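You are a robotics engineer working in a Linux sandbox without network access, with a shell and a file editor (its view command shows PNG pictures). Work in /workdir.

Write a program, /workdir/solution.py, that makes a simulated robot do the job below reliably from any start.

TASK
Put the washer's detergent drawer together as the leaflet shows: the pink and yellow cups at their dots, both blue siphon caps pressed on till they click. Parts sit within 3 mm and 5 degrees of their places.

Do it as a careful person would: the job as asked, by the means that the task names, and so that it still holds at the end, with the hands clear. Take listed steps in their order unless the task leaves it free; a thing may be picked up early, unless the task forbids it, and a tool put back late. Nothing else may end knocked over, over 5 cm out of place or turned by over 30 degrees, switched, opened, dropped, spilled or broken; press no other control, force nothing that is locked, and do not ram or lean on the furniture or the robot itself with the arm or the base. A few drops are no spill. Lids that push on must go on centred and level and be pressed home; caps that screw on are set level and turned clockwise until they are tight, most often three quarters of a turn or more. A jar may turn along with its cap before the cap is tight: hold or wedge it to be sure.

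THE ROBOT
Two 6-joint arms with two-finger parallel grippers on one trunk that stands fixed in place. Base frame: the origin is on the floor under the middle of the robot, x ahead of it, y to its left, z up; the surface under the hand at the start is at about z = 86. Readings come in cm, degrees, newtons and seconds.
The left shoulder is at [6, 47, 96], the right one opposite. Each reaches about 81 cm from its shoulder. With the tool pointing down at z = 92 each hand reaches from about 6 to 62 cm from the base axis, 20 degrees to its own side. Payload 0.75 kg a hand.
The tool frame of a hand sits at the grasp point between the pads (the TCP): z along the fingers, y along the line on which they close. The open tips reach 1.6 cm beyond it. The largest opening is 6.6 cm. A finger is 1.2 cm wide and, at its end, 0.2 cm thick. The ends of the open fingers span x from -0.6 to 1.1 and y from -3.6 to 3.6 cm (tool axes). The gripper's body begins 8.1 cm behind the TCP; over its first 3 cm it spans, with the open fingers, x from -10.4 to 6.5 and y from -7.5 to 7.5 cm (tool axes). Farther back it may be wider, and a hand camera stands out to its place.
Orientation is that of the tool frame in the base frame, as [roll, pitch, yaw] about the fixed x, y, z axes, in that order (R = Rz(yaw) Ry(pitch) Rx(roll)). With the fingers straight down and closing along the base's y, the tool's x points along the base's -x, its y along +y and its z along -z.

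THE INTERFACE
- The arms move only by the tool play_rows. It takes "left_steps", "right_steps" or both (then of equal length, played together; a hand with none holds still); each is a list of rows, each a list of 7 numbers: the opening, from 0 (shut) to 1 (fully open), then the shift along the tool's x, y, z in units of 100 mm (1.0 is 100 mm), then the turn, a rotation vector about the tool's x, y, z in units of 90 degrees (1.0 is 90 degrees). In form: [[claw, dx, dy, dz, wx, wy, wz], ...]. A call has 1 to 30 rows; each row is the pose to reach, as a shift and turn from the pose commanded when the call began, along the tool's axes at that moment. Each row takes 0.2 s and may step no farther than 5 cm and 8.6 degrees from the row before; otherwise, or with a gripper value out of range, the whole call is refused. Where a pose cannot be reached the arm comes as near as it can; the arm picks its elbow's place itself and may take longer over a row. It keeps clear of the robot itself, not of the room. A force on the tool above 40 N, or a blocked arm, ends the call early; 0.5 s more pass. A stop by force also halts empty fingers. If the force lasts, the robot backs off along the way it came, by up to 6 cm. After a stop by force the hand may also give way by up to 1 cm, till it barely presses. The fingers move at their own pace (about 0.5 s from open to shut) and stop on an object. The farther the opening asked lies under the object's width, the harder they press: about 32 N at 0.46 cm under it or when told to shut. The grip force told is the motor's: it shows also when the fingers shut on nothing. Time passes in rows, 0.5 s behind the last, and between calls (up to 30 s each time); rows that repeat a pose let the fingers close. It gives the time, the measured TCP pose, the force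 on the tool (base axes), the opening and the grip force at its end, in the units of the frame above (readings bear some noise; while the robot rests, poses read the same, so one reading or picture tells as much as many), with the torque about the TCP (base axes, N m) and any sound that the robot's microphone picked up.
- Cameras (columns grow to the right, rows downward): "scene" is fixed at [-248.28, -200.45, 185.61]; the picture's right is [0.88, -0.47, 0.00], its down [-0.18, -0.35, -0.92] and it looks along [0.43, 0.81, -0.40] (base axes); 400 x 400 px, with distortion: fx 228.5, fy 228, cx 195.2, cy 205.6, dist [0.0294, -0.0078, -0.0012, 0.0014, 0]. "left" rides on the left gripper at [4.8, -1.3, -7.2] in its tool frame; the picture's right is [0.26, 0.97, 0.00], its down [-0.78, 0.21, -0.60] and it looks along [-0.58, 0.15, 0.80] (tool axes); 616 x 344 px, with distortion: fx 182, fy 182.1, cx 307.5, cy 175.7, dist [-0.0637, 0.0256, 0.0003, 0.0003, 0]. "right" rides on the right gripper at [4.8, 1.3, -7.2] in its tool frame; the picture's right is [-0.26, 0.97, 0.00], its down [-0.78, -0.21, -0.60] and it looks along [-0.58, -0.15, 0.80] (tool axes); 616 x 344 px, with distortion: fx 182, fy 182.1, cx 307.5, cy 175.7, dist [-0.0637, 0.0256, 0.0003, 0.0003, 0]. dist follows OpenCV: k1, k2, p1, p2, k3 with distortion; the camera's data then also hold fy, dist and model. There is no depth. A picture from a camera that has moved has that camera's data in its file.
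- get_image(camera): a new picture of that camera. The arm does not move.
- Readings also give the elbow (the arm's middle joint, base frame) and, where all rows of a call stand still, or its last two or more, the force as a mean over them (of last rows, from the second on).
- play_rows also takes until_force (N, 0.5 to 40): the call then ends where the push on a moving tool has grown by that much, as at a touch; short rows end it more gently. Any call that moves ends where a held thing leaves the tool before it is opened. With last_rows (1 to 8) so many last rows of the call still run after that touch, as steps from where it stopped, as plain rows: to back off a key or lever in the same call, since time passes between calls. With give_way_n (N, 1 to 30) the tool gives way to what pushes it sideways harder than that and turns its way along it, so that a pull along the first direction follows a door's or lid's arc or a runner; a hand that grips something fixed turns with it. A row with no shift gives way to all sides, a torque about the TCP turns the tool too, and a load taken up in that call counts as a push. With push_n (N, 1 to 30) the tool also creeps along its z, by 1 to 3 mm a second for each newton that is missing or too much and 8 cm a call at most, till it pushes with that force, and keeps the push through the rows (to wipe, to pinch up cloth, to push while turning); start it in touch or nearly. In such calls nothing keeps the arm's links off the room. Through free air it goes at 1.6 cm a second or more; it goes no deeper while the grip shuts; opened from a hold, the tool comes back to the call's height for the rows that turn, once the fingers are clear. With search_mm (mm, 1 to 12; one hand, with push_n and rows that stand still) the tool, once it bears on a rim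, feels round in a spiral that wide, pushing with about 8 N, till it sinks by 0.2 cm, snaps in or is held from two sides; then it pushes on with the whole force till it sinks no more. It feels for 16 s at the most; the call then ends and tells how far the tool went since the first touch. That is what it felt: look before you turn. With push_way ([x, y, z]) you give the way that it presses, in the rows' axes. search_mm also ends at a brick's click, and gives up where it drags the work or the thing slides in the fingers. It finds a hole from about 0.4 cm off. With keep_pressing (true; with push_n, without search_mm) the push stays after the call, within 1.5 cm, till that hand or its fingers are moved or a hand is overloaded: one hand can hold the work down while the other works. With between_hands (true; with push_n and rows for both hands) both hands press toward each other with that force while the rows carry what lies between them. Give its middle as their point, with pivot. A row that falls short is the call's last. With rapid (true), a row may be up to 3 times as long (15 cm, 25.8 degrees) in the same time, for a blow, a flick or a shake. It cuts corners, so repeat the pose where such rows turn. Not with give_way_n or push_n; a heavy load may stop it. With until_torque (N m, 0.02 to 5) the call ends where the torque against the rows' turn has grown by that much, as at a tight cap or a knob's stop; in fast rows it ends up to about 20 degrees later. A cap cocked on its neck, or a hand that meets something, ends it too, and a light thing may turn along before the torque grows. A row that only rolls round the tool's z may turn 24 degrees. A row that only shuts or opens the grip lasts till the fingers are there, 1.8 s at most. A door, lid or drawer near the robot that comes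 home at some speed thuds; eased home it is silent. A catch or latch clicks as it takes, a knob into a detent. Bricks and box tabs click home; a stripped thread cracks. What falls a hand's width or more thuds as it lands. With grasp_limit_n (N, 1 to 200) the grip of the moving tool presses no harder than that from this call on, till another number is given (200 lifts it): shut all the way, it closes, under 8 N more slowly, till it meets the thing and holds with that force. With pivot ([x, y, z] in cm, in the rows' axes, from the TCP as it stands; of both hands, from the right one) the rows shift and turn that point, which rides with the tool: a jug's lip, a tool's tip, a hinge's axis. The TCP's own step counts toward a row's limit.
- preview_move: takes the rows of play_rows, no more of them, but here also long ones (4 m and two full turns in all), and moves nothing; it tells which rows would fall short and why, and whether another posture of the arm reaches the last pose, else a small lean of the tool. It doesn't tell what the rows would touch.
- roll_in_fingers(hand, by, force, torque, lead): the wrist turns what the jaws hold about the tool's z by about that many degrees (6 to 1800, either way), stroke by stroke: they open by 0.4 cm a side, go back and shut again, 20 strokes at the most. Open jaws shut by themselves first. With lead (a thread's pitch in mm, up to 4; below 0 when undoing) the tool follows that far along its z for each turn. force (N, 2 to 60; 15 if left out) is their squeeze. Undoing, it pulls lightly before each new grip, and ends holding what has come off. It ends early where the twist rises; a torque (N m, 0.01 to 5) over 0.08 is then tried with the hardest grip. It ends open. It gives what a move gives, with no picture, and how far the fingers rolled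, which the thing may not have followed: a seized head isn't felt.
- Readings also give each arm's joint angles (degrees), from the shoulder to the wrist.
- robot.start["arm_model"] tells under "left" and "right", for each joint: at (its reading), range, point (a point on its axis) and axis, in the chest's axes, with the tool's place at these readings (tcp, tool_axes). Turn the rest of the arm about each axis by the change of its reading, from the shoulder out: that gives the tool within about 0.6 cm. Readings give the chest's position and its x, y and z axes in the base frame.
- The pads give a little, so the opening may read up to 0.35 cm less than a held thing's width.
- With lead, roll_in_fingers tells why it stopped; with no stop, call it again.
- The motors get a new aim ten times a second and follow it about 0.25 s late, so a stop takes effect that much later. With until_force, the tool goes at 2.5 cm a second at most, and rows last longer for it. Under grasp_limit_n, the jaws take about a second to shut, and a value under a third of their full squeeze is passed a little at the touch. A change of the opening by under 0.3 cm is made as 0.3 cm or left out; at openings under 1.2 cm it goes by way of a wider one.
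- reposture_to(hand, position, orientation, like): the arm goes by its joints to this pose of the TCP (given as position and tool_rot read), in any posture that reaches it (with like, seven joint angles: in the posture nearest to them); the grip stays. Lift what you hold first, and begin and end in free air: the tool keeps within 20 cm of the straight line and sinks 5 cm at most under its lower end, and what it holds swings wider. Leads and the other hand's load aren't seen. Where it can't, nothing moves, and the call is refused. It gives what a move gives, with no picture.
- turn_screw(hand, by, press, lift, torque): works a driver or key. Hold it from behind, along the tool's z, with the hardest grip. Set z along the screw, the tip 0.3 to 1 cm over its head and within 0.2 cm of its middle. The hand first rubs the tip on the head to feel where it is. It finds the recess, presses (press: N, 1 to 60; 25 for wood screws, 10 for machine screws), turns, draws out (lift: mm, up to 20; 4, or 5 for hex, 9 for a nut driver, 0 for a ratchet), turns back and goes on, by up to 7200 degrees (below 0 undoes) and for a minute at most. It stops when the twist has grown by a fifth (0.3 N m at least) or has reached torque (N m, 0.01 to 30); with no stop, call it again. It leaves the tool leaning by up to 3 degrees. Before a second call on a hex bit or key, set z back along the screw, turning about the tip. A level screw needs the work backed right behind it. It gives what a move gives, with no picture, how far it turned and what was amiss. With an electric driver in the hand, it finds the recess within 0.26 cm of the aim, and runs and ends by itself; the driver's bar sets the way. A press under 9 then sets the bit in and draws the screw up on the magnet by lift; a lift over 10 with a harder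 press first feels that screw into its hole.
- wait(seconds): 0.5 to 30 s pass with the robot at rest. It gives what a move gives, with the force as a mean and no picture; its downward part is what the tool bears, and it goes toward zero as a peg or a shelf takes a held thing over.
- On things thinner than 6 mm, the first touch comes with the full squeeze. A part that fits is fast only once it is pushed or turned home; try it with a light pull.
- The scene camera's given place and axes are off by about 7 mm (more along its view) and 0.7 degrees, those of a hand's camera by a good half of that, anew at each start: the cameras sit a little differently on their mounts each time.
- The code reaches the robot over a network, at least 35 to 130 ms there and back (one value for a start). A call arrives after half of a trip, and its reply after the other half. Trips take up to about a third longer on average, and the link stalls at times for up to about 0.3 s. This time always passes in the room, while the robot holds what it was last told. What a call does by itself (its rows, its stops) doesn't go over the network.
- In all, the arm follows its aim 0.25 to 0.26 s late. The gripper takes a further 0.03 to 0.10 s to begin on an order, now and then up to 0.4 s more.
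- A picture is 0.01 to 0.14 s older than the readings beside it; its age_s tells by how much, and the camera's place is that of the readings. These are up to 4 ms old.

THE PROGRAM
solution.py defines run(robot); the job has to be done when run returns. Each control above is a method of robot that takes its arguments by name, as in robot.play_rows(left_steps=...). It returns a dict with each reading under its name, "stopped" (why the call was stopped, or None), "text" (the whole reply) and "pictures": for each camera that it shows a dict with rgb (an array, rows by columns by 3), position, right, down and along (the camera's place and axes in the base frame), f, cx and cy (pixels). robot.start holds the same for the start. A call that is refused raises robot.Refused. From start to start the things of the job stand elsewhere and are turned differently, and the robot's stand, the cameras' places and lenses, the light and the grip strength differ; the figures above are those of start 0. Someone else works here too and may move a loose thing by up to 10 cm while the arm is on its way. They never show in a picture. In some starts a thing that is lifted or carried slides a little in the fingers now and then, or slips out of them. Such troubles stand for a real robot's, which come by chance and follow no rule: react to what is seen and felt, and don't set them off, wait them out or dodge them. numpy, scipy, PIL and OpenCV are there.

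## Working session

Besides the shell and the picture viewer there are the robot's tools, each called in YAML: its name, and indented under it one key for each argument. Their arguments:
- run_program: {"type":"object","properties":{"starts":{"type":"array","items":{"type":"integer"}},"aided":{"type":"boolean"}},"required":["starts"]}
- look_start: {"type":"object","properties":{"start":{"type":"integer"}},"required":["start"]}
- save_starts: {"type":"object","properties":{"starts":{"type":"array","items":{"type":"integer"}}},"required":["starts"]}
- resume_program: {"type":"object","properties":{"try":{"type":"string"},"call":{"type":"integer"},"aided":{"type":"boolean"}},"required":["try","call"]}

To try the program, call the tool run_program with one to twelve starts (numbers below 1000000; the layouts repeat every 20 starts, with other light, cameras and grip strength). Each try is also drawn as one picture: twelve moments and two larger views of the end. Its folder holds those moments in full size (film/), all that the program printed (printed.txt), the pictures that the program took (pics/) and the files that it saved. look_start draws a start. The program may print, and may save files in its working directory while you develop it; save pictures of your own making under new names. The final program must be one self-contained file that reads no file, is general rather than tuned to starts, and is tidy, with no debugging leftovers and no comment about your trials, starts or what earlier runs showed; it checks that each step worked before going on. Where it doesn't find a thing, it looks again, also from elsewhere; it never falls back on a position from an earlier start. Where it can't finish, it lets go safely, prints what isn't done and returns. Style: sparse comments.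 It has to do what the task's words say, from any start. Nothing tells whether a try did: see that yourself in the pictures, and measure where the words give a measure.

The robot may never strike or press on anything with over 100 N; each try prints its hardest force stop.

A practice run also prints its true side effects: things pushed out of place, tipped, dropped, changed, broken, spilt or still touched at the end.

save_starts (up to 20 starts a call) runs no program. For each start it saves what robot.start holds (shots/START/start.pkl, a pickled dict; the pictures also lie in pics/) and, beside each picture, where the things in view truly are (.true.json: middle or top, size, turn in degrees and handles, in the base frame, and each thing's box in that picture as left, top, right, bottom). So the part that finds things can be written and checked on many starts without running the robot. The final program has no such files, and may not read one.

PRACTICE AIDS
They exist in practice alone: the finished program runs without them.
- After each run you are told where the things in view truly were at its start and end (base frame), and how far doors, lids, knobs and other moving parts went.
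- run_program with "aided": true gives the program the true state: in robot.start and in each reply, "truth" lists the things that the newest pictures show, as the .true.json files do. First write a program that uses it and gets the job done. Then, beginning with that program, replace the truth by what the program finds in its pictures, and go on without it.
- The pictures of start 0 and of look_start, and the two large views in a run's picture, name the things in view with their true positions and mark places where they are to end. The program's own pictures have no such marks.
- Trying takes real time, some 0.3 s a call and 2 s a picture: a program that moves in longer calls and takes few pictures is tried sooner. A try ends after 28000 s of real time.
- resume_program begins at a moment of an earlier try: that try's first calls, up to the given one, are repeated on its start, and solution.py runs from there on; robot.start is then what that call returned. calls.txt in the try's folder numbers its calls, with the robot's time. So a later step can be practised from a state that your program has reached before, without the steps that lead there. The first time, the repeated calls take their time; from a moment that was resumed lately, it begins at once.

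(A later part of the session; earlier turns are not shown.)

```bash
cd /workdir && ls && wc -l src/*.py && ls runs | tail -20
```

```text
__pycache__
dev
pics
runs
shots
solution.py
src
start0
   82 src/a_math.py
   53 src/b_kin.py
   82 src/c_shape.py
  171 src/d_view.py
   28 src/e_hand.py
  107 src/f_parts.py
   92 src/g_belief.py
  184 src/h_arm.py
  170 src/i_plan.py
  106 src/j_find.py
  118 src/k_world.py
  118 src/l_crew.py
  143 src/m_plan.py
  179 src/n_hands.py
  191 src/o_job.py
 1824 total
014_start19
014_start5
015_start0
015_start1
015_start2
015_start3
015_start4
015_start6
016_start10
016_start11
016_start12
016_start2
016_start4
016_start7
016_start8
016_start9
017_start22
017_start29
017_start31
017_start33
```

```bash
cd /workdir && cat src/o_job.py
```

```text
class Job(Hands):
    """Puts the parts into the shell in the leaflet's order."""

    def __init__(self, robot):
        super().__init__(robot)
        self.seats, self.done, self.released, self.clicked = dict(SEATS), [], set(), set()
        self.presses, self.troubles, self.doubts = [], [], {}
        self.penalty = {name: np.zeros((2, len(kind.grasps))) for name, kind in KINDS.items()}

    def planner(self):
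        loose = {t.name: t.pose() for t in self.known() if t.name not in self.done}
        seated = {name: self.things[name].local() for name in self.done}
        held = next((t.name for t in self.known() if t.carrier in self.arms), None)
        return Planner(self.arms, loose, seated, {n: T for n, T in self.seats.items() if n not in self.done}, self.field, self.penalty, held)

    def read_dots(self):
        """Learn from above the shell which dot has which colour."""
        shell, spots = self.shell, np.array([[x, CHANNEL, FLOOR] for x in DOTS])
        arm = self.inspect(apply(shell.pose(), spots.mean(0)), 21, -Z) or self.busy
        self.expect(arm, shell)

        def vote(T):
            uv = self.view.project(apply(inv(arm.camera()) @ T, spots[:, None] + [[0, 0, 0], X, -X, Y, -Y]))
            pink, yellow = [self.view.pick(self.view.tone[colour] * self.view.free, uv).mean(1) for colour in CUPS]
            return (pink - yellow) @ [1, -1]

        twin = shell.pose() @ SHELL.twins[0]
        note('DOTS', float(vote(shell.pose())), float(vote(twin)))
        if abs(vote(twin)) > abs(vote(shell.pose())) + 0.3:
            shell.rest(twin, 0.5, 2)
        if abs(vote(shell.pose())) < 0.3:
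            shell.forget()
            raise Lost('the dots cannot be seen')
        self.dots, shell.sided = list(CUPS)[::int(np.sign(vote(shell.pose())))], True
        self.seats.update({colour: shift(spot) for colour, spot in zip(self.dots, spots)})

    def orient(self, cap):
        """Look at an end of a lying cap, to learn which one is open."""
        for end in sorted((1, -1), key=lambda end: end * cap.pose()[0, 2]):
            arm = self.inspect(cap.middle(), 13, -end * cap.pose()[:3, 2] - 1.1 * Z)
            if arm:
                self.expect(arm, cap)
                T = inv(arm.camera()) @ cap.pose() @ shift((1 + end) * 1.85 * Z)
                ring = np.array([rot(Z, a)[:, 0] for a in range(0, 360, 20)])
                inner, outer = [np.median(self.view.pick(self.view.smooth.mean(2), self.view.project(apply(T, r * ring))[None])) for r in (0.3, 0.78)]
                facing = angle(end * T[:3, 2], -T[:3, 3])
                note('END', cap.name, end, facing, float(inner / outer))
                if facing < 68:
                    if (inner < 0.8 * outer) == (end > 0):
                        cap.rest(cap.pose() @ shift(3.7 * Z) @ pose(rot(Y, 180)), 0.2, 2)
                    cap.sided = True
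                    return

    def sits(self, part):
        """Look whether a part is in its seat; in doubt, look again from a better place."""
        arm, seat = self.busy, self.seats[part.name]
        for again in (False, True):
            if again:
                part.doubt(*part.jolt())
                arm = self.inspect(part.middle(), 16) or arm
            seen, = self.expect(arm, self.shell)
            score, = self.look(arm, part)
            miss = log6(inv(seat @ part.kind.nearest(seat, part.local())) @ part.local())
            note('SITS', part.name, score, miss)
            if part.kind is CAP:
                miss *= [0.6, 0.6, 0.5, 0.6, 0.6, 0]
            if (seen or again) and (score or 0) > FAIR and np.abs(miss[:3]).max() < 0.3 and np.abs(miss[3:]).max() < (2.7 if part.kind is COVER else 4.5):
                part.put(shift([np.clip((part.local() - seat)[0, 3], -0.1, 0.1), 0, 0]) @ seat, self.shell, 0.07, 0.04, 0.04, 0.4, 0.4, 0.6)
                return True
        if (score or 0) <= FAIR:
            part.forget()
            raise Lost(f'the {part.name} is not in its seat')
        return False

    def place(self, part):
        """Do the next pick and place that brings a part nearer to its seat."""
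        lying = part.kind is CAP and not part.carrier and tipped(part.pose()) > 45
        if lying and not part.sided:
            self.orient(part)
        mover, way, spot = self.planner().choose(part.name, blind=lying and not part.sided)
        note('PLAN', part.name, mover, way.cost, way.arm.side, way.grasp.tilt, way.grasp.width, None if spot is None else spot[:2, 3])
        try:
            self.move(self.things[mover], way, spot)
        except Trouble as trouble:
            alike = [g.width == way.grasp.width and abs(g.tilt - way.grasp.tilt) <= 10 for g in KINDS[mover].grasps]
            self.penalty[mover][self.arms.index(way.arm)] += (1.5 if isinstance(trouble, Lost) else 5) * np.array(alike)
            raise

    def move(self, thing, way, spot):
        arm = way.arm
        if thing.carrier is not arm:
            self.take(thing, way)
            self.released.discard(thing.name)
            self.clicked.discard(thing.name)
            if thing is self.shell:
                return self.slide(arm, spot)
            self.lift(arm, 3)
            self.look(arm, thing)
        if spot is not None:
            return self.set_down(arm, thing, spot)
        base = self.things[self.dots[thing.name == 'cap 2']] if thing.kind is CAP else self.shell
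        seat, clicks = self.seats[thing.name], arm.clicks
        self.fit_in(arm, thing, base, seat if base is self.shell else shift((seat[2, 3] - FLOOR) * Z))
        self.released.add(thing.name)
        if arm.clicks > clicks:
            self.clicked.add(thing.name)

    def advance(self, part):
        """One step toward having a part in its seat."""
        shell = self.shell
        for thing in dict.fromkeys((shell, *self.things.values())):
            if thing.base is None and (thing.last is not None or thing in (part, shell)) and not self.locate(thing):
                if thing is part and part.name in self.released:
                    part.put(self.seats[part.name], shell, 0.1, 0.1, 0.1, 1, 1, 1)
                    self.doubts[part.name] = 'could not be seen in its seat'
                elif thing in (part, shell):
                    raise Trouble(f'the {thing.name} cannot be found')
                thing.last = None
        if not self.dots:
            self.read_dots()
        elif part.carrier is not shell or part.name not in self.doubts and not self.sits(part):
            self.place(part)
        elif part.kind is CAP and part.name not in self.clicked and self.presses.count(part.name) < 3:
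            if self.press(part):
                self.clicked.add(part.name)
            self.presses.append(part.name)
        else:
            if part.kind is CAP and part.name not in self.clicked:
                self.doubts[part.name] = 'was pressed, but not heard to click'
            self.done.append(part.name)

    def recover(self):
        """Bring the working hand to a state from which any step can start."""
        arm = self.busy
        if arm is None:
            return
        thing = self.held(arm)
        if thing and (thing is self.shell or arm.empty()):
            thing.forget()
            arm.grasp = None
        if not arm.grasp and arm.opening < min(6, arm.width + 0.3):
            arm.fingers(arm.width + 1)
        rise = BENCH + 13 - arm.pose()[2, 3]
        if rise > 2:
            with suppress(Trouble):
                self.lift(arm, rise)

    def install(self, part):
        for attempt in range(24):
            if attempt % 8 == 7 and part.found() and not part.carrier:
                part.forget()
            mark('next ' + part.name)
            try:
                self.advance(part)
            except Trouble as trouble:
                note('TROUBLE', trouble)
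                self.troubles.append(str(trouble))
                self.recover()
            if part.name in self.done or len(self.troubles) > 20:
                break
        return part.name in self.done

    def leave(self):
        """Put down whatever is still held, and take the hands away."""
        for arm in self.arms:
            for _ in range(3):
                with suppress(Trouble):
                    if self.held(arm):
                        thing = self.held(arm)
                        self.set_down(arm, thing, self.planner().aside(thing.name)[2])
        for _ in range(3):
            with suppress(Trouble):
                self.recover()
                self.park()

    def work(self):
        try:
            self.survey()
            all(self.install(self.things[name]) for name in SEATS)
        except Trouble as trouble:
            self.troubles.append(str(trouble))
        self.leave()
        for name, doubt in self.doubts.items():
            print(f'The {name} {doubt}.')
        left = [name for name in SEATS if name not in self.done]
        if left:
            print('Not done:', ', '.join(left) + '.', *[f'Last trouble: {text}.' for text in self.troubles[-1:]])
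        else:
            print('All parts are fitted.')
```

```bash
cd /workdir && cat src/n_hands.py
```

```text
class Hands(Crew):
    """Picks things up, puts them down and fits them into the shell."""

    def hover(self, arm, tool, rises):
        """Go above a tool pose, by the first of the rises that leaves room."""
        scene, load = self.scene(), self.load(arm)
        postures = [q for q in (raised(arm.chain, tool, rise) for rise in rises) if q is not None]
        if not postures:
            raise Trouble('a pose is out of reach')
        self.travel(arm, max(postures, key=lambda q: min(0.8, *scene.room(arm.chain, q, arm.span(), load))))

    def take(self, thing, way):
        arm, grasp, kind = way.arm, way.grasp, thing.kind
        grip = inv(thing.pose()) @ way.tools[0]
        arm.opening = 6.6
        self.hover(arm, way.tools[0], (6, 8, 11))
        self.expect(arm, thing)
        scene, q = self.scene(), arm.chain.ik(thing.pose() @ grip)
        if q is None:
            raise Trouble('a pose is out of reach')
        arm.opening = max(np.minimum(6.6, grasp.width + np.array([kind.slack, 1.3, NARROW])), key=lambda o: min(0.25, scene.room(arm.chain, q, o)[0]))
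        arm.line(shift(2.3 * Z) @ thing.pose() @ grip, stride=1.5)
        self.expect(arm, thing)
        for _ in range(3):
            arm.line(thing.pose() @ grip, stride=0.7)
            self.look(arm, thing)
            note('grip miss', log6(inv(thing.pose() @ grip) @ arm.pose()))
            if np.abs(log6(inv(thing.pose() @ grip) @ arm.pose())[:3]).max() < 0.2:
                break
        before = inv(arm.pose()) @ thing.pose()
        arm.fingers(0, grasp_limit_n=kind.force)
        note('width', arm.width, grasp.width, arm.reply[arm.side + '_grip_force'])
        if not -0.5 < arm.width - grasp.width < 0.6:
            thing.doubt(*thing.jolt())
            raise Lost(f'the grip on the {thing.name} missed')
        ideal = inv(grasp.tool) @ kind.nearest(inv(grasp.tool), before)
        slip = log6(shift(-PAD) @ before @ inv(ideal) @ shift(PAD)) * [1, 0, 1, 0, 1, 0]
        thing.put(shift(PAD) @ exp6(slip) @ shift(-PAD) @ ideal, arm, 0.08, 0.04, 0.08, 0.7, 1.2, 0.7)
        arm.grasp = grasp

    def lift(self, arm, rise):
        q = raised(arm.chain, arm.pose(), rise)
        if q is None:
            raise Trouble('a pose is out of reach')
        arm.line(shift(1.5 * Z) @ arm.pose(), arm.chain.fk(q), stride=1.2)

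    def steer(self, arm, thing, *poses, **options):
        """Move the held thing through poses."""
        went = arm.line(*[T @ inv(thing.local()) for T in poses], **options)
        if arm.empty():
            raise Lost(f'the {thing.name} slipped out')
        return went

    def carry(self, arm, thing, T, rise, rises):
        """Take the held thing above T; gives its turn about T that suits the arm."""
        way = best_way(Holds([arm], thing.kind, T, rise, False, self.scene(), [arm.grasp]))
        if way.cost == np.inf:
            raise Trouble(f'the {thing.name} cannot be put there')
        turn = thing.kind.nearest(T, way.tools[0] @ thing.local())
        self.hover(arm, T @ turn @ inv(thing.local()), rises)
        if arm.empty():
            raise Lost(f'the {thing.name} slipped out')
        thing.doubt(0.06, 0.01, 0.08, 0.2, 1, 0.2)
        return turn

    def release(self, arm):
        width, arm.grasp = arm.width, None
        arm.fingers(width + RELEASE + 0.1)

    def set_down(self, arm, thing, spot):
        T = spot @ self.carry(arm, thing, spot, 3, (3, 5))
        self.look(arm, thing)
        self.steer(arm, thing, shift(0.1 * Z) @ T, stride=0.7, free=False)
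        T = thing.pose()
        self.release(arm)
        thing.rest(T, 0.3, 10 if thing.kind is CAP else 3)
        arm.fingers(arm.opening + 0.5)
        self.lift(arm, 5)
        self.expect(arm, thing)

    def slide(self, arm, spot):
        shell = self.shell
        self.steer(arm, shell, *shift(0.25 * Z) @ sweep(shell.pose(), spot), spot, stride=1.5, free=False)
        T = shell.pose()
        self.release(arm)
        shell.rest(T, 0.3, 2)
        self.lift(arm, 6)
        self.expect(arm, shell)

    def insert(self, arm, thing, base, seat, side, nudge):
        """Lower a thing into its seat on base: one edge dips in first and finds its wall, the rest follows as it levels."""
        travel, lean, nod, aside, stops, shy, rails = ENTRIES[thing.kind]
        slant = np.array([np.sign(nod) * side, side, 0]) * aside

        def go(*steps, touching=True):
            poses = [shift(seat[:3, 3] + push * slant + height * Z + (nudge + shy * X) * (height > travel - 1)) @
                     pose(rot([-lean, nod, 0], side * tilt) @ seat[:3, :3]) for height, push, tilt in steps]
            went = self.steer(arm, thing, *[base.pose() @ T for T in poses], stride=0.3 if len(steps) > 1 else 0.6, free=not touching,
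                              **{'until_force': 18} if touching else {})
            if touching:
                self.shell.doubt(0.1, 0.1, 0, 0, 0, 0.7)
                thing.doubt(0.04, 0.01, 0.04, 0.3, 1, 0.3)
            self.look(arm, *dict.fromkeys((self.shell, base, thing)))
            miss = (inv(base.pose()) @ thing.pose() - poses[-1])[:3, 3]
            note('GO', thing.name, np.array(steps[-1]), 'miss', miss, log6(inv(base.pose()) @ thing.pose() @ inv(poses[-1]))[3:], 'F', arm.reply[arm.side + '_wrist_force'][2])
            return miss if went else miss + 9 * Z

        def passed(steps):
            height = steps[-1][0]
            short = go(*steps)[2]
            if rails and 0.6 < short < travel - 1 and height == 0:
                short = go((-0.8, 0, 0))[2] - 0.8
            return short < (0.6 if height == 0 and travel > 1 else 0.38) or rails and height > 0 and height + short < travel - 1

        for _ in range(4):
            if (np.abs(go((travel + 0.55 + (0.08 if shy else 0.04) * lean, -1, 1), touching=False)) < [0.12, 0.14, 0.4]).all():
                break
        stages = [[(height, 0, 0)] for height in (*stops, 0)]
        if lean:
            depth = max(travel - 0.9, 0)
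            stages = [[(travel, -1, 1)], [(travel - 0.05, 0.6, 1), ((travel + depth) / 2, 0.8, 0.5), (depth, 0.9, 0)], *stages]
        if all(map(passed, stages)):
            return True
        self.steer(arm, thing, shift((BENCH + seat[2, 3] + travel + 1 - thing.pose()[2, 3] + FLOOR) * Z) @ thing.pose(), free=False)
        return False

    def fit_in(self, arm, thing, base, seat):
        shell = self.shell
        seat = seat @ self.carry(arm, thing, base.pose() @ seat, 6, BENCH + RIM_HEIGHT - (base.pose() @ seat)[2, 3] + np.array([2, 3.5, 5]))
        self.expect(arm, shell)
        self.look(arm, *dict.fromkeys((base, thing)))
        mark('above ' + thing.name)
        tool = base.pose() @ seat @ inv(thing.local())
        side = np.sign(-tool[:3, 2] @ base.pose()[:3, 1] + 1e-6)
        lean, nod = ENTRIES[thing.kind][1:3]
        leant = [base.pose() @ shift(seat[:3, 3] + 6 * Z) @ pose(rot([-lean, nod, 0], s) @ seat[:3, :3]) @ inv(thing.local()) for s in (side, -side)]
        strain = arm.chain.strain(arm.chain.solve(np.array(leant)))
        sides = [s for s, cost in zip((side, -side), strain) if cost <= strain.min() + 2]
        unsure = unit(tool[:3, 0] @ base.pose()[:3, :3] * [1, 1, 0]) if thing.kind is CAP else X
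        if not any(self.insert(arm, thing, base, seat, side, step * unsure) for side, step in zip(sides * 4, (0, 0, 0.15, -0.15))):
            raise Trouble(f'the {thing.name} does not go in')
        self.release(arm)
        thing.put(inv(shell.pose()) @ base.pose() @ seat, shell, 0.12, 0.12, 0.3, 2, 2, 1.5)
        shell.doubt(0.05, 0.05, 0, 0, 0, 0.3)
        self.lift(arm, 4.5)

    def press(self, thing):
        """Press a cap home with the shut fingertips; tells whether it clicked."""
        scene, top = self.scene(), apply(thing.pose(), 3.7 * Z)
        aims = [(tilt, aimed(yaw, tilt, top) @ shift([-0.39 - 0.04 * min(tilt, 10), 0, -1.6])) for yaw in range(0, 360, 15) for tilt in range(0, 36, 5)]
        options = [(arm.chain.strain(q) + (tilt / 20) ** 2 + 0.5 * (arm is not self.busy), arm, T, q)
                   for arm in self.arms for (tilt, T), q in zip(aims, arm.chain.solve(np.array([T for _, T in aims])))]
        for cost, arm, tool, q in sorted(options, key=first):
            if cost == np.inf:
                raise Trouble(f'the {thing.name} is out of reach')
            if scene.room(arm.chain, q, 0)[1] > 1.5:
                break
        note('press', arm.side, cost, tipped(tool @ pose(rot(X, 180))))
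        arm.opening = 3.5
        self.hover(arm, tool, (2.5, 4))
        self.expect(arm, self.shell)
        self.look(arm, thing)
        tool = shift(apply(thing.pose(), 3.7 * Z) - top) @ tool
        arm.opening, clicks = 0, arm.clicks
        arm.line(shift(Z) @ tool, hold=3)
        arm.line(shift(0.2 * Z) @ tool, stride=0.4)
        for force in (17, 30, 30):
            if arm.clicks == clicks and arm.send([arm.command] * 10, push_n=force, push_way=(-arm.reading[2, :3]).tolist()):
                note('pressed', force, arm.pose()[:3, 3] - tool[:3, 3], arm.reply[arm.side + '_wrist_force'][2])
            else:
                break
        arm.anchor()
        self.lift(arm, 3)
        arm.fingers(4)
        self.shell.doubt(0.4, 0.4, 0, 0, 0, 1.5)
        self.look(arm, self.shell, thing)
        return arm.clicks > clicks
```

```bash
cd /workdir && cat src/h_arm.py src/f_parts.py
```

```text
class Arm:
    """One arm: where it truly is, and moves that allow for the sag and friction of its joints."""
    PLAY = np.array([0.12, 0.2, 0.25, 0.5, 0.3, 0.3])

    def __init__(self, robot, side, belief):
        start = robot.start
        self.robot, self.side, self.belief = robot, side, belief
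        self.chain = Chain(start['arm_model'][side], start['chest position'])
        self.offsets = belief.slot(spread(*[1.6] * 6))
        self.play = belief.slot(spread(*self.PLAY))
        self.mount = belief.slot(spread(0.3, 0.3, 0.5, 0.3, 0.3, 0.3))
        self.read(start)
        self.lens = inv(self.reading) @ self.camera_of(start['pictures'][side])
        self.opening, self.lag, self.travelled = min(self.width, 6.6), np.zeros((2, 6)), 0
        self.command, self.grasp, self.clicks, self.wood = None, None, 0, []
        self.calibrate(View(start['pictures'][side]))

    def calibrate(self, view):
        """Find how the camera sits on its mount from the outline of the fingers."""
        def model():
            return inv(self.eye())
        found = fit(view, Fingers(self.width), *self.belief.expect(model, self.mount))
        if found and found[3] > 0.3:
            self.belief.absorb(model, self.mount, *found[:3])

    @staticmethod
    def camera_of(picture):
        u, _, v = np.linalg.svd(np.array([picture['right'], picture['down'], picture['along']]).T)
        return pose(u @ v, picture['position'])

    def read(self, reply):
        self.reply, self.width = reply, reply[self.side + '_width']
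        turn = Rotation.from_euler('xyz', reply[self.side + '_tool_rot'], degrees=True)
        self.reading = pose(turn.as_matrix(), reply[self.side + '_position'])
        self.q = np.array(reply[self.side + '_joint angles'])[Chain.USED]
        self.refine()

    def refine(self):
        exact = self.chain.ik(self.reading)
        if exact is not None and np.abs(exact - self.q).max() < 8:
            self.q = exact

    def bias(self):
        return self.belief.x[self.offsets] + self.belief.x[self.play]

    def angles(self):
        return self.q + self.bias()

    def pose(self):
        return self.chain.fk(self.angles())

    def slots(self):
        return np.r_[self.offsets, self.play]

    def eye(self):
        return self.lens @ exp6(self.belief.x[self.mount])

    def camera(self):
        return self.pose() @ self.eye()

    def softness(self, q):
        """Sag and friction of each joint in degrees."""
        elbow, wrist, _ = self.chain.joints(q)
        inner, outer = [np.hypot(*(p - self.chain.shoulder)[:2]) for p in (elbow, wrist)]
        return np.array([0, 0.0235 * outer, 0.02 * (outer - inner), 0, 0, 0]), np.array([0.25, 0.0135 * outer, 0.35, 0.16, 0.18, 0.25])

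    def anchor(self):
        """Give the arm an absolute order, so that its commanded pose is known again."""
        for rise in (0.3, 1.5, 4):
            T = shift(rise * Z) @ self.reading
            q = self.chain.ik(T)
            try:
                if q is not None:
                    self.read(self.robot.reposture_to(
                        hand=self.side, position=T[:3, 3].tolist(), like=self.reply[self.side + '_joint angles'],
                        orientation=Rotation.from_matrix(T[:3, :3]).as_euler('xyz', degrees=True).tolist()))
                    self.command = q
                    return
            except self.robot.Refused:
                pass
        self.command = self.q - self.softness(self.q)[0]

    def send(self, commands, **options):
        """Play commanded joint angles, in rows and calls of lawful size; tells whether they ran to the end."""
        steps = [self.command]
        for q in commands:
            d = log6(inv(self.chain.fk(steps[-1])) @ self.chain.fk(q))
            steps += list(np.linspace(steps[-1], q, int(max(np.linalg.norm(d[:3]) / 4, np.linalg.norm(d[3:]) / 6.5)) + 2)[1:])
        for k in range(1, len(steps), 24):
            origin, before, self.command = inv(self.chain.fk(steps[k - 1])), self.q, None
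            rows = [[self.opening / 6.6, *(log6(origin @ self.chain.fk(q)) / [10, 10, 10, 90, 90, 90]).tolist()] for q in steps[k:k + 24]]
            try:
                self.read(self.robot.play_rows(**{self.side + '_steps': rows}, **options))
            except self.robot.Refused:
                note('REFUSED')
                return False
            self.clicks += 'snap' in str(self.reply.get('heard'))
            self.travelled += np.abs(self.q - before).sum()
            if self.reply['stopped']:
                return False
        self.command = steps[-1]
        return True

    def follow(self, path, stride=3.2, hold=0, free=True, **options):
        """Go through the true joint angles in path, by at most stride (cm) a row."""
        if self.command is None:
            self.anchor()
        here, commands = self.q, []
        sag, friction = self.softness(here)
        way = np.clip((self.command - here + sag + self.lag.mean(0)) / np.maximum(friction - (self.lag[1] - self.lag[0]) / 2, 0.05), -1, 1)
        for goal in np.array(path) - self.bias():
            probes = [self.chain.fk(here + (goal - here) * f) for f in np.linspace(0, 1, 7)]
            steps = np.array([log6(inv(a) @ b) for a, b in zip(probes, probes[1:])])
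            rows = 6 * max(np.linalg.norm(steps[:, :3], axis=1).max() / stride, np.linalg.norm(steps[:, 3:], axis=1).max() / min(5.5, 4 * stride))
            rows = max(1, int(np.ceil(rows)))
            for k in range(1, rows + 1):
                q = here + (goal - here) * k / rows
                sag, friction = self.softness(q)
                way = np.clip(way + (goal - here) / rows / 0.06, -1, 1)
                commands.append(q - sag + friction * way - (self.lag[0] * (1 - way) + self.lag[1] * (1 + way)) / 2)
            here, last = goal, goal - here
        if not self.send(commands + commands[-1:] * hold, **options):
            return False
        miss = self.q - here
        note('J', self.side, stride, free, np.r_[miss, way, last, self.lag.ravel(), here].round(3).tolist())
        if free:
            side = (way > 0).astype(int), np.arange(6)
            learnt = (0.3 if stride > 1 else 0.6) * np.clip(miss, -0.5, 0.5) * (np.abs(way) == 1)
            self.lag[side] = np.clip(self.lag[side] + learnt, -0.8, 0.8)
        if np.abs(miss).max() > 4:
            self.command = None
        return True

    def line(self, *poses, stride=1.0, hold=1, **options):
        """Move the tool in straight lines through true poses."""
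        path, here = [], self.pose()
        for T in poses:
            d = log6(inv(here) @ T)
            n = max(1, int(np.ceil(max(np.linalg.norm(d[:3]) / stride, np.linalg.norm(d[3:]) / 4) * 1.1)))
            path += [self.chain.ik(between(here, T, k / n)) for k in range(1, n + 1)]
            here = T
        if any(q is None for q in path) or np.abs(np.diff([self.angles(), *path], axis=0)).max() > 60:
            raise Trouble('a pose is out of reach')
        return self.follow(path, stride, hold, **options)

    def fingers(self, opening, **options):
        if self.command is None:
            self.anchor()
        self.opening = min(opening, 6.6)
        return self.send([self.command] * 2, **options)

    def open(self):
        """Have an empty hand open on its next move."""
        if not self.grasp:
            self.opening = 6.6

    def empty(self):
        return self.width < self.grasp.width - min(0.6, 0.7 * self.grasp.width)

    def span(self):
        return self.grasp.width if self.grasp else self.opening

    def picture(self):
        picture = self.robot.get_image(camera=self.side)['pictures'][self.side]
        self.reading = self.camera_of(picture) @ inv(self.lens)
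        self.refine()
        keep = np.exp(-0.01 - self.travelled / 60)
        self.belief.fade(self.play, keep, (1 - keep ** 2) * spread(*self.PLAY))
        self.travelled = 0
        view = View(picture)
        view.cover([apply(inv(self.eye()), hull) for hull in Fingers(self.width).hulls])
        self.wood += view.bench_colour(self.camera())
        view.balance(np.percentile(self.wood or [WOOD], 70, axis=0).tolist())
        return view


class Trouble(Exception):
    """A step went wrong; the hand may still hold its part."""


class Lost(Trouble):
    """A part is not where it was thought to be."""


BENCH = 86.0
FLOOR, RIM_HEIGHT = 0.33, 5.2
DOTS, CHANNEL = (-6.15, 0.85), 2.85


class Grasp:
    """Where the tool is in a part's frame, leaning by tilt about the line on which the fingers close."""

    def __init__(self, point, turn, width, tilt, twist=0, shallow=0):
        R = rot(Z, turn) @ rot(Y, 180 - tilt) @ rot(Z, twist)
        self.point, self.width, self.tilt = np.array(point, float), width, tilt
        self.tool = pose(R, self.point - R @ (PAD + shallow * Z))

    def rolled(self, roll):
        """The tool leaning across the fingers as well; the part swings into line as it is lifted."""
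        axis = unit(np.cross(self.tool[:3, 1], Z))
        lift = 0.5 * (self.width + 1) * abs(np.sin(np.radians(roll)))
        return shift(self.point + lift * Z) @ pose(rot(axis, roll)) @ shift(-self.point) @ self.tool


def fan(grips, tilts=range(-20, 46, 5), **options):
    return [Grasp(*grip, tilt, **options) for grip in grips for tilt in tilts]


class Kind:
    """A sort of part: its shape, the turns that leave it the same, its grasps, its poses at rest and its look-alike poses."""

    def __init__(self, shape, grasps=(), turns=(0, 180), slack=1.8, force=18, lying=(), bulk=None, twins=(), rolls=(0,)):
        self.shape, self.grasps, self.rolls, self.slack, self.force, self.twins = shape, grasps, rolls, slack, force, twins
        self.turns = [spin(t) for t in turns]
        self.bulk = shape.boxes if bulk is None else np.array(bulk, float)
        low, high = self.bulk[:, 0::2].min(0), self.bulk[:, 1::2].max(0)
        self.middle, self.radius = (low + high) / 2, np.linalg.norm(high - low) / 2
        grid = np.stack(np.meshgrid(*[np.linspace(a, b, int((b - a) / 1.3) + 2) for a, b in zip(low, high)]), -1).reshape(-1, 3)
        self.skin = grid[((grid == low) | (grid == high)).any(1)]
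        self.core = np.vstack([np.stack(np.meshgrid(*[a + (b - a) * (np.arange(n) + 0.5) / n for a, b in box for n in [int((b - a) / 0.6) + 1]]),
                                        -1).reshape(-1, 3) for box in shape.boxes.reshape(-1, 3, 2)])
        self.rests = [self.resting(R) for R in (np.eye(3), *lying)]
        self.drops = self.rests[:1]

    def resting(self, R):
        return pose(R, [*-(R @ self.middle)[:2], BENCH - (self.skin @ R.T)[:, 2].min()])

    def laden(self, loads):
        """This kind, known which way round it is, with (kind, pose) pairs riding on it that hide some of its edges."""
        other = copy(self)
        other.shape, other.twins = copy(self.shape), ()
        corners = [apply(T, box.reshape(3, 2).T) for kind, T in loads for box in kind.shape.boxes]
        other.shape.boxes = np.vstack([self.shape.boxes, *[np.sort(c, 0).T.ravel() for c in corners]])
        return other

    def nearest(self, T, other):
        """The turn that brings T closest to the other pose."""
        return max(self.turns, key=lambda turn: np.trace(inv(other) @ T @ turn))

    def settled(self, T):
        """The pose of rest nearest to T."""
        D, rest = min(((T @ turn @ inv(rest), rest) for rest in self.rests for turn in self.turns), key=lambda pair: tipped(pair[0]))
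        R = spin(heading(D)) @ rest
        return shift((apply(T, self.middle) - apply(R, self.middle)) * [1, 1, 0]) @ R


def cup(colour):
    shape = Shape(colour, tray(-2.3, 2.3, 2.8, 3.4, 0.31, 0.3), [(0, 0, 0.37, 2.3, 2.65)], bevel=0.08, corner=0.3, step=0.2)
    return Kind(shape, fan([([0, 0, 2.75], 90, 4.6), ([0, 0, 2.75], 0, 5.6)], range(-10, 31, 5)), slack=2, force=14, twins=[spin(90)])


def plate(colour, width):
    shape = Shape(colour, [slab(0.4, width, 0, 4.5), slab(1.4, 2.8, 4.5, 5.9)], bevel=[0.03, 0.1], step=0.2)
    kind = Kind(shape, fan([([0, 0, 5.4], 90, 1.4), ([0, 0, 5.5], 0, 2.8)]))
    kind.rests[0], kind.drops = shift([0, 0, BENCH + 0.5]), []
    return kind


SHELL = Kind(Shape('pale', tray(-10.55, 11.45, 6, RIM_HEIGHT, 0.3, FLOOR) + [
    [-10.55, 11.45, -0.3, 0, 0, RIM_HEIGHT], [4.95, 5.25, 0, 6, 0, RIM_HEIGHT], [-11.45, -11.15, -4.5, 4.5, 0, 4.9],
    [-11.15, -10.55, -3.5, 3.5, 0, 5]], dots=[(x, CHANNEL, FLOOR + 0.02, 1.5) for x in DOTS], bevel=0.04),
    fan([([x, y, 4.4], turn + flip, 0.3) for flip in (0, 180) for x, y, turn in (
        (-5.5, -5.85, 0), (2.5, -5.85, 0), (7, -5.85, 0), (7, 5.85, 0), (11.3, -3, 90), (-10.4, -4.8, 90))], range(-10, 41, 10)),
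    turns=[0], slack=2.2, force=25, twins=[shift(0.9 * X) @ spin(180)])
CUPS = {colour: cup(colour) for colour in ('pink', 'yellow')}
CAP = Kind(Shape('blue', posts=[(0, 0, 0.935, 0, 3.7)], step=0.15),
           fan([([0, 0, 2.9], 0, 1.9)], range(-20, 31, 10)) + [Grasp([0, 0, 1.85], 0, 3.7, 90, twist, 0.2) for twist in (90, -90)] +
           fan([([0, 0, 2.9], 0, 1.9)], [50, 55, 60, 65, 70, 90, 110, -50, -55, -70, -90, -110], shallow=0.2),
           turns=range(0, 360, 15), lying=[rot(Y, -90)], force=14, bulk=[slab(1.9, 1.9, 0, 3.7)])
CAP.drops = [CAP.resting(rot(Y, 8))]
COVER = Kind(Shape('pale', [slab(15.7, 6.2, 0.7, 1), slab(1.4, 3.6, 1, 2.4)], holes=[(x, 0, 1, 1.62, 1) for x in (-3.5, 3.5)],
                   bevel=[0.04, 0.1]), fan([([0, 0, 1.95], 90, 1.4), ([0, 0, 1.95], 0, 3.6)], range(-20, 51, 5)),
             force=22, rolls=(0, -10, 10, -20, 20, -30, 30), bulk=[slab(15.7, 6.2, 0, 1), slab(1.4, 3.6, 0, 2.4)])
GATE, STRAINER = plate('green', 5.3), plate('pale', 5.6)
PANEL = Kind(Shape('pale', [[-1.17, 0.25, -7, 7, 0, 7], [0.25, 1.15, -5.28, 5.28, 5.2, 5.45], [0.25, 1.15, 3.55, 5.28, 0, 5.2],
                            [0.25, 1.15, -5.28, -3.55, 0, 5.2], [-1.21, -1.17, -4, 4, 0.7, 2.8]], bevel=[0.22, 0.02, 0.02, 0.02, 0]),
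             fan([([-0.45, 0, 6.5], turn, 1.4) for turn in (90, 270)], range(-20, 41, 5)), turns=[0], force=28, twins=[shift(-0.9 * X) @ spin(180)])
BLOCK = Kind(Shape('brown', [slab(8, 6.6, 0, 1.7)]), twins=[spin(90)])
LEAFLET = Kind(Shape('pale', [[0, 0.2, -21, 21, 0, 30]], step=1), turns=[0],
               bulk=[[-0.4, 0.8, -21.3, 21.3, -0.5, 30.3], [0, 17, -21.3, 21.3, 0, 10.3], [0, 17, -10, 10, 10, 25]])
LEAFLET.rests = [pose(rot(Y, 30), [-14.6, 0, BENCH + 0.5])]
KINDS = {**CUPS, 'cap 1': CAP, 'cap 2': CAP, 'gate': GATE, 'block': BLOCK, 'strainer': STRAINER, 'leaflet': LEAFLET, 'shell': SHELL,
         'panel': PANEL, 'cover': COVER}
SEATS = {'pink': shift([DOTS[0], CHANNEL, FLOOR]), 'yellow': shift([DOTS[1], CHANNEL, FLOOR]),
         'cap 1': shift([DOTS[0], CHANNEL, 1.25]), 'cap 2': shift([DOTS[1], CHANNEL, 1.25]), 'cover': shift([-2.65, CHANNEL, 4.5]),
         'gate': shift([-1.5, -3, FLOOR]), 'strainer': shift([9.15, CHANNEL, FLOOR]), 'panel': shift([-11.75, 0, 0])}
Entry = namedtuple('Entry', 'travel lean nod aside stops shy rails', defaults=(0, False))
ENTRIES = {**{cup: Entry(4.87, 7, 0, 0.22, (1.5,)) for cup in CUPS.values()}, CAP: Entry(1.73, 0, 0, 0, (0.9,)), COVER: Entry(0.7, 4.5, 1.4, 0.22, ()),
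           **{kind: Entry(4.87, 7, 0, 0.22, (2,), 0, True) for kind in (GATE, STRAINER)}, PANEL: Entry(5, 5.5, 0, -0.22, (2,), -0.08, True)}
```

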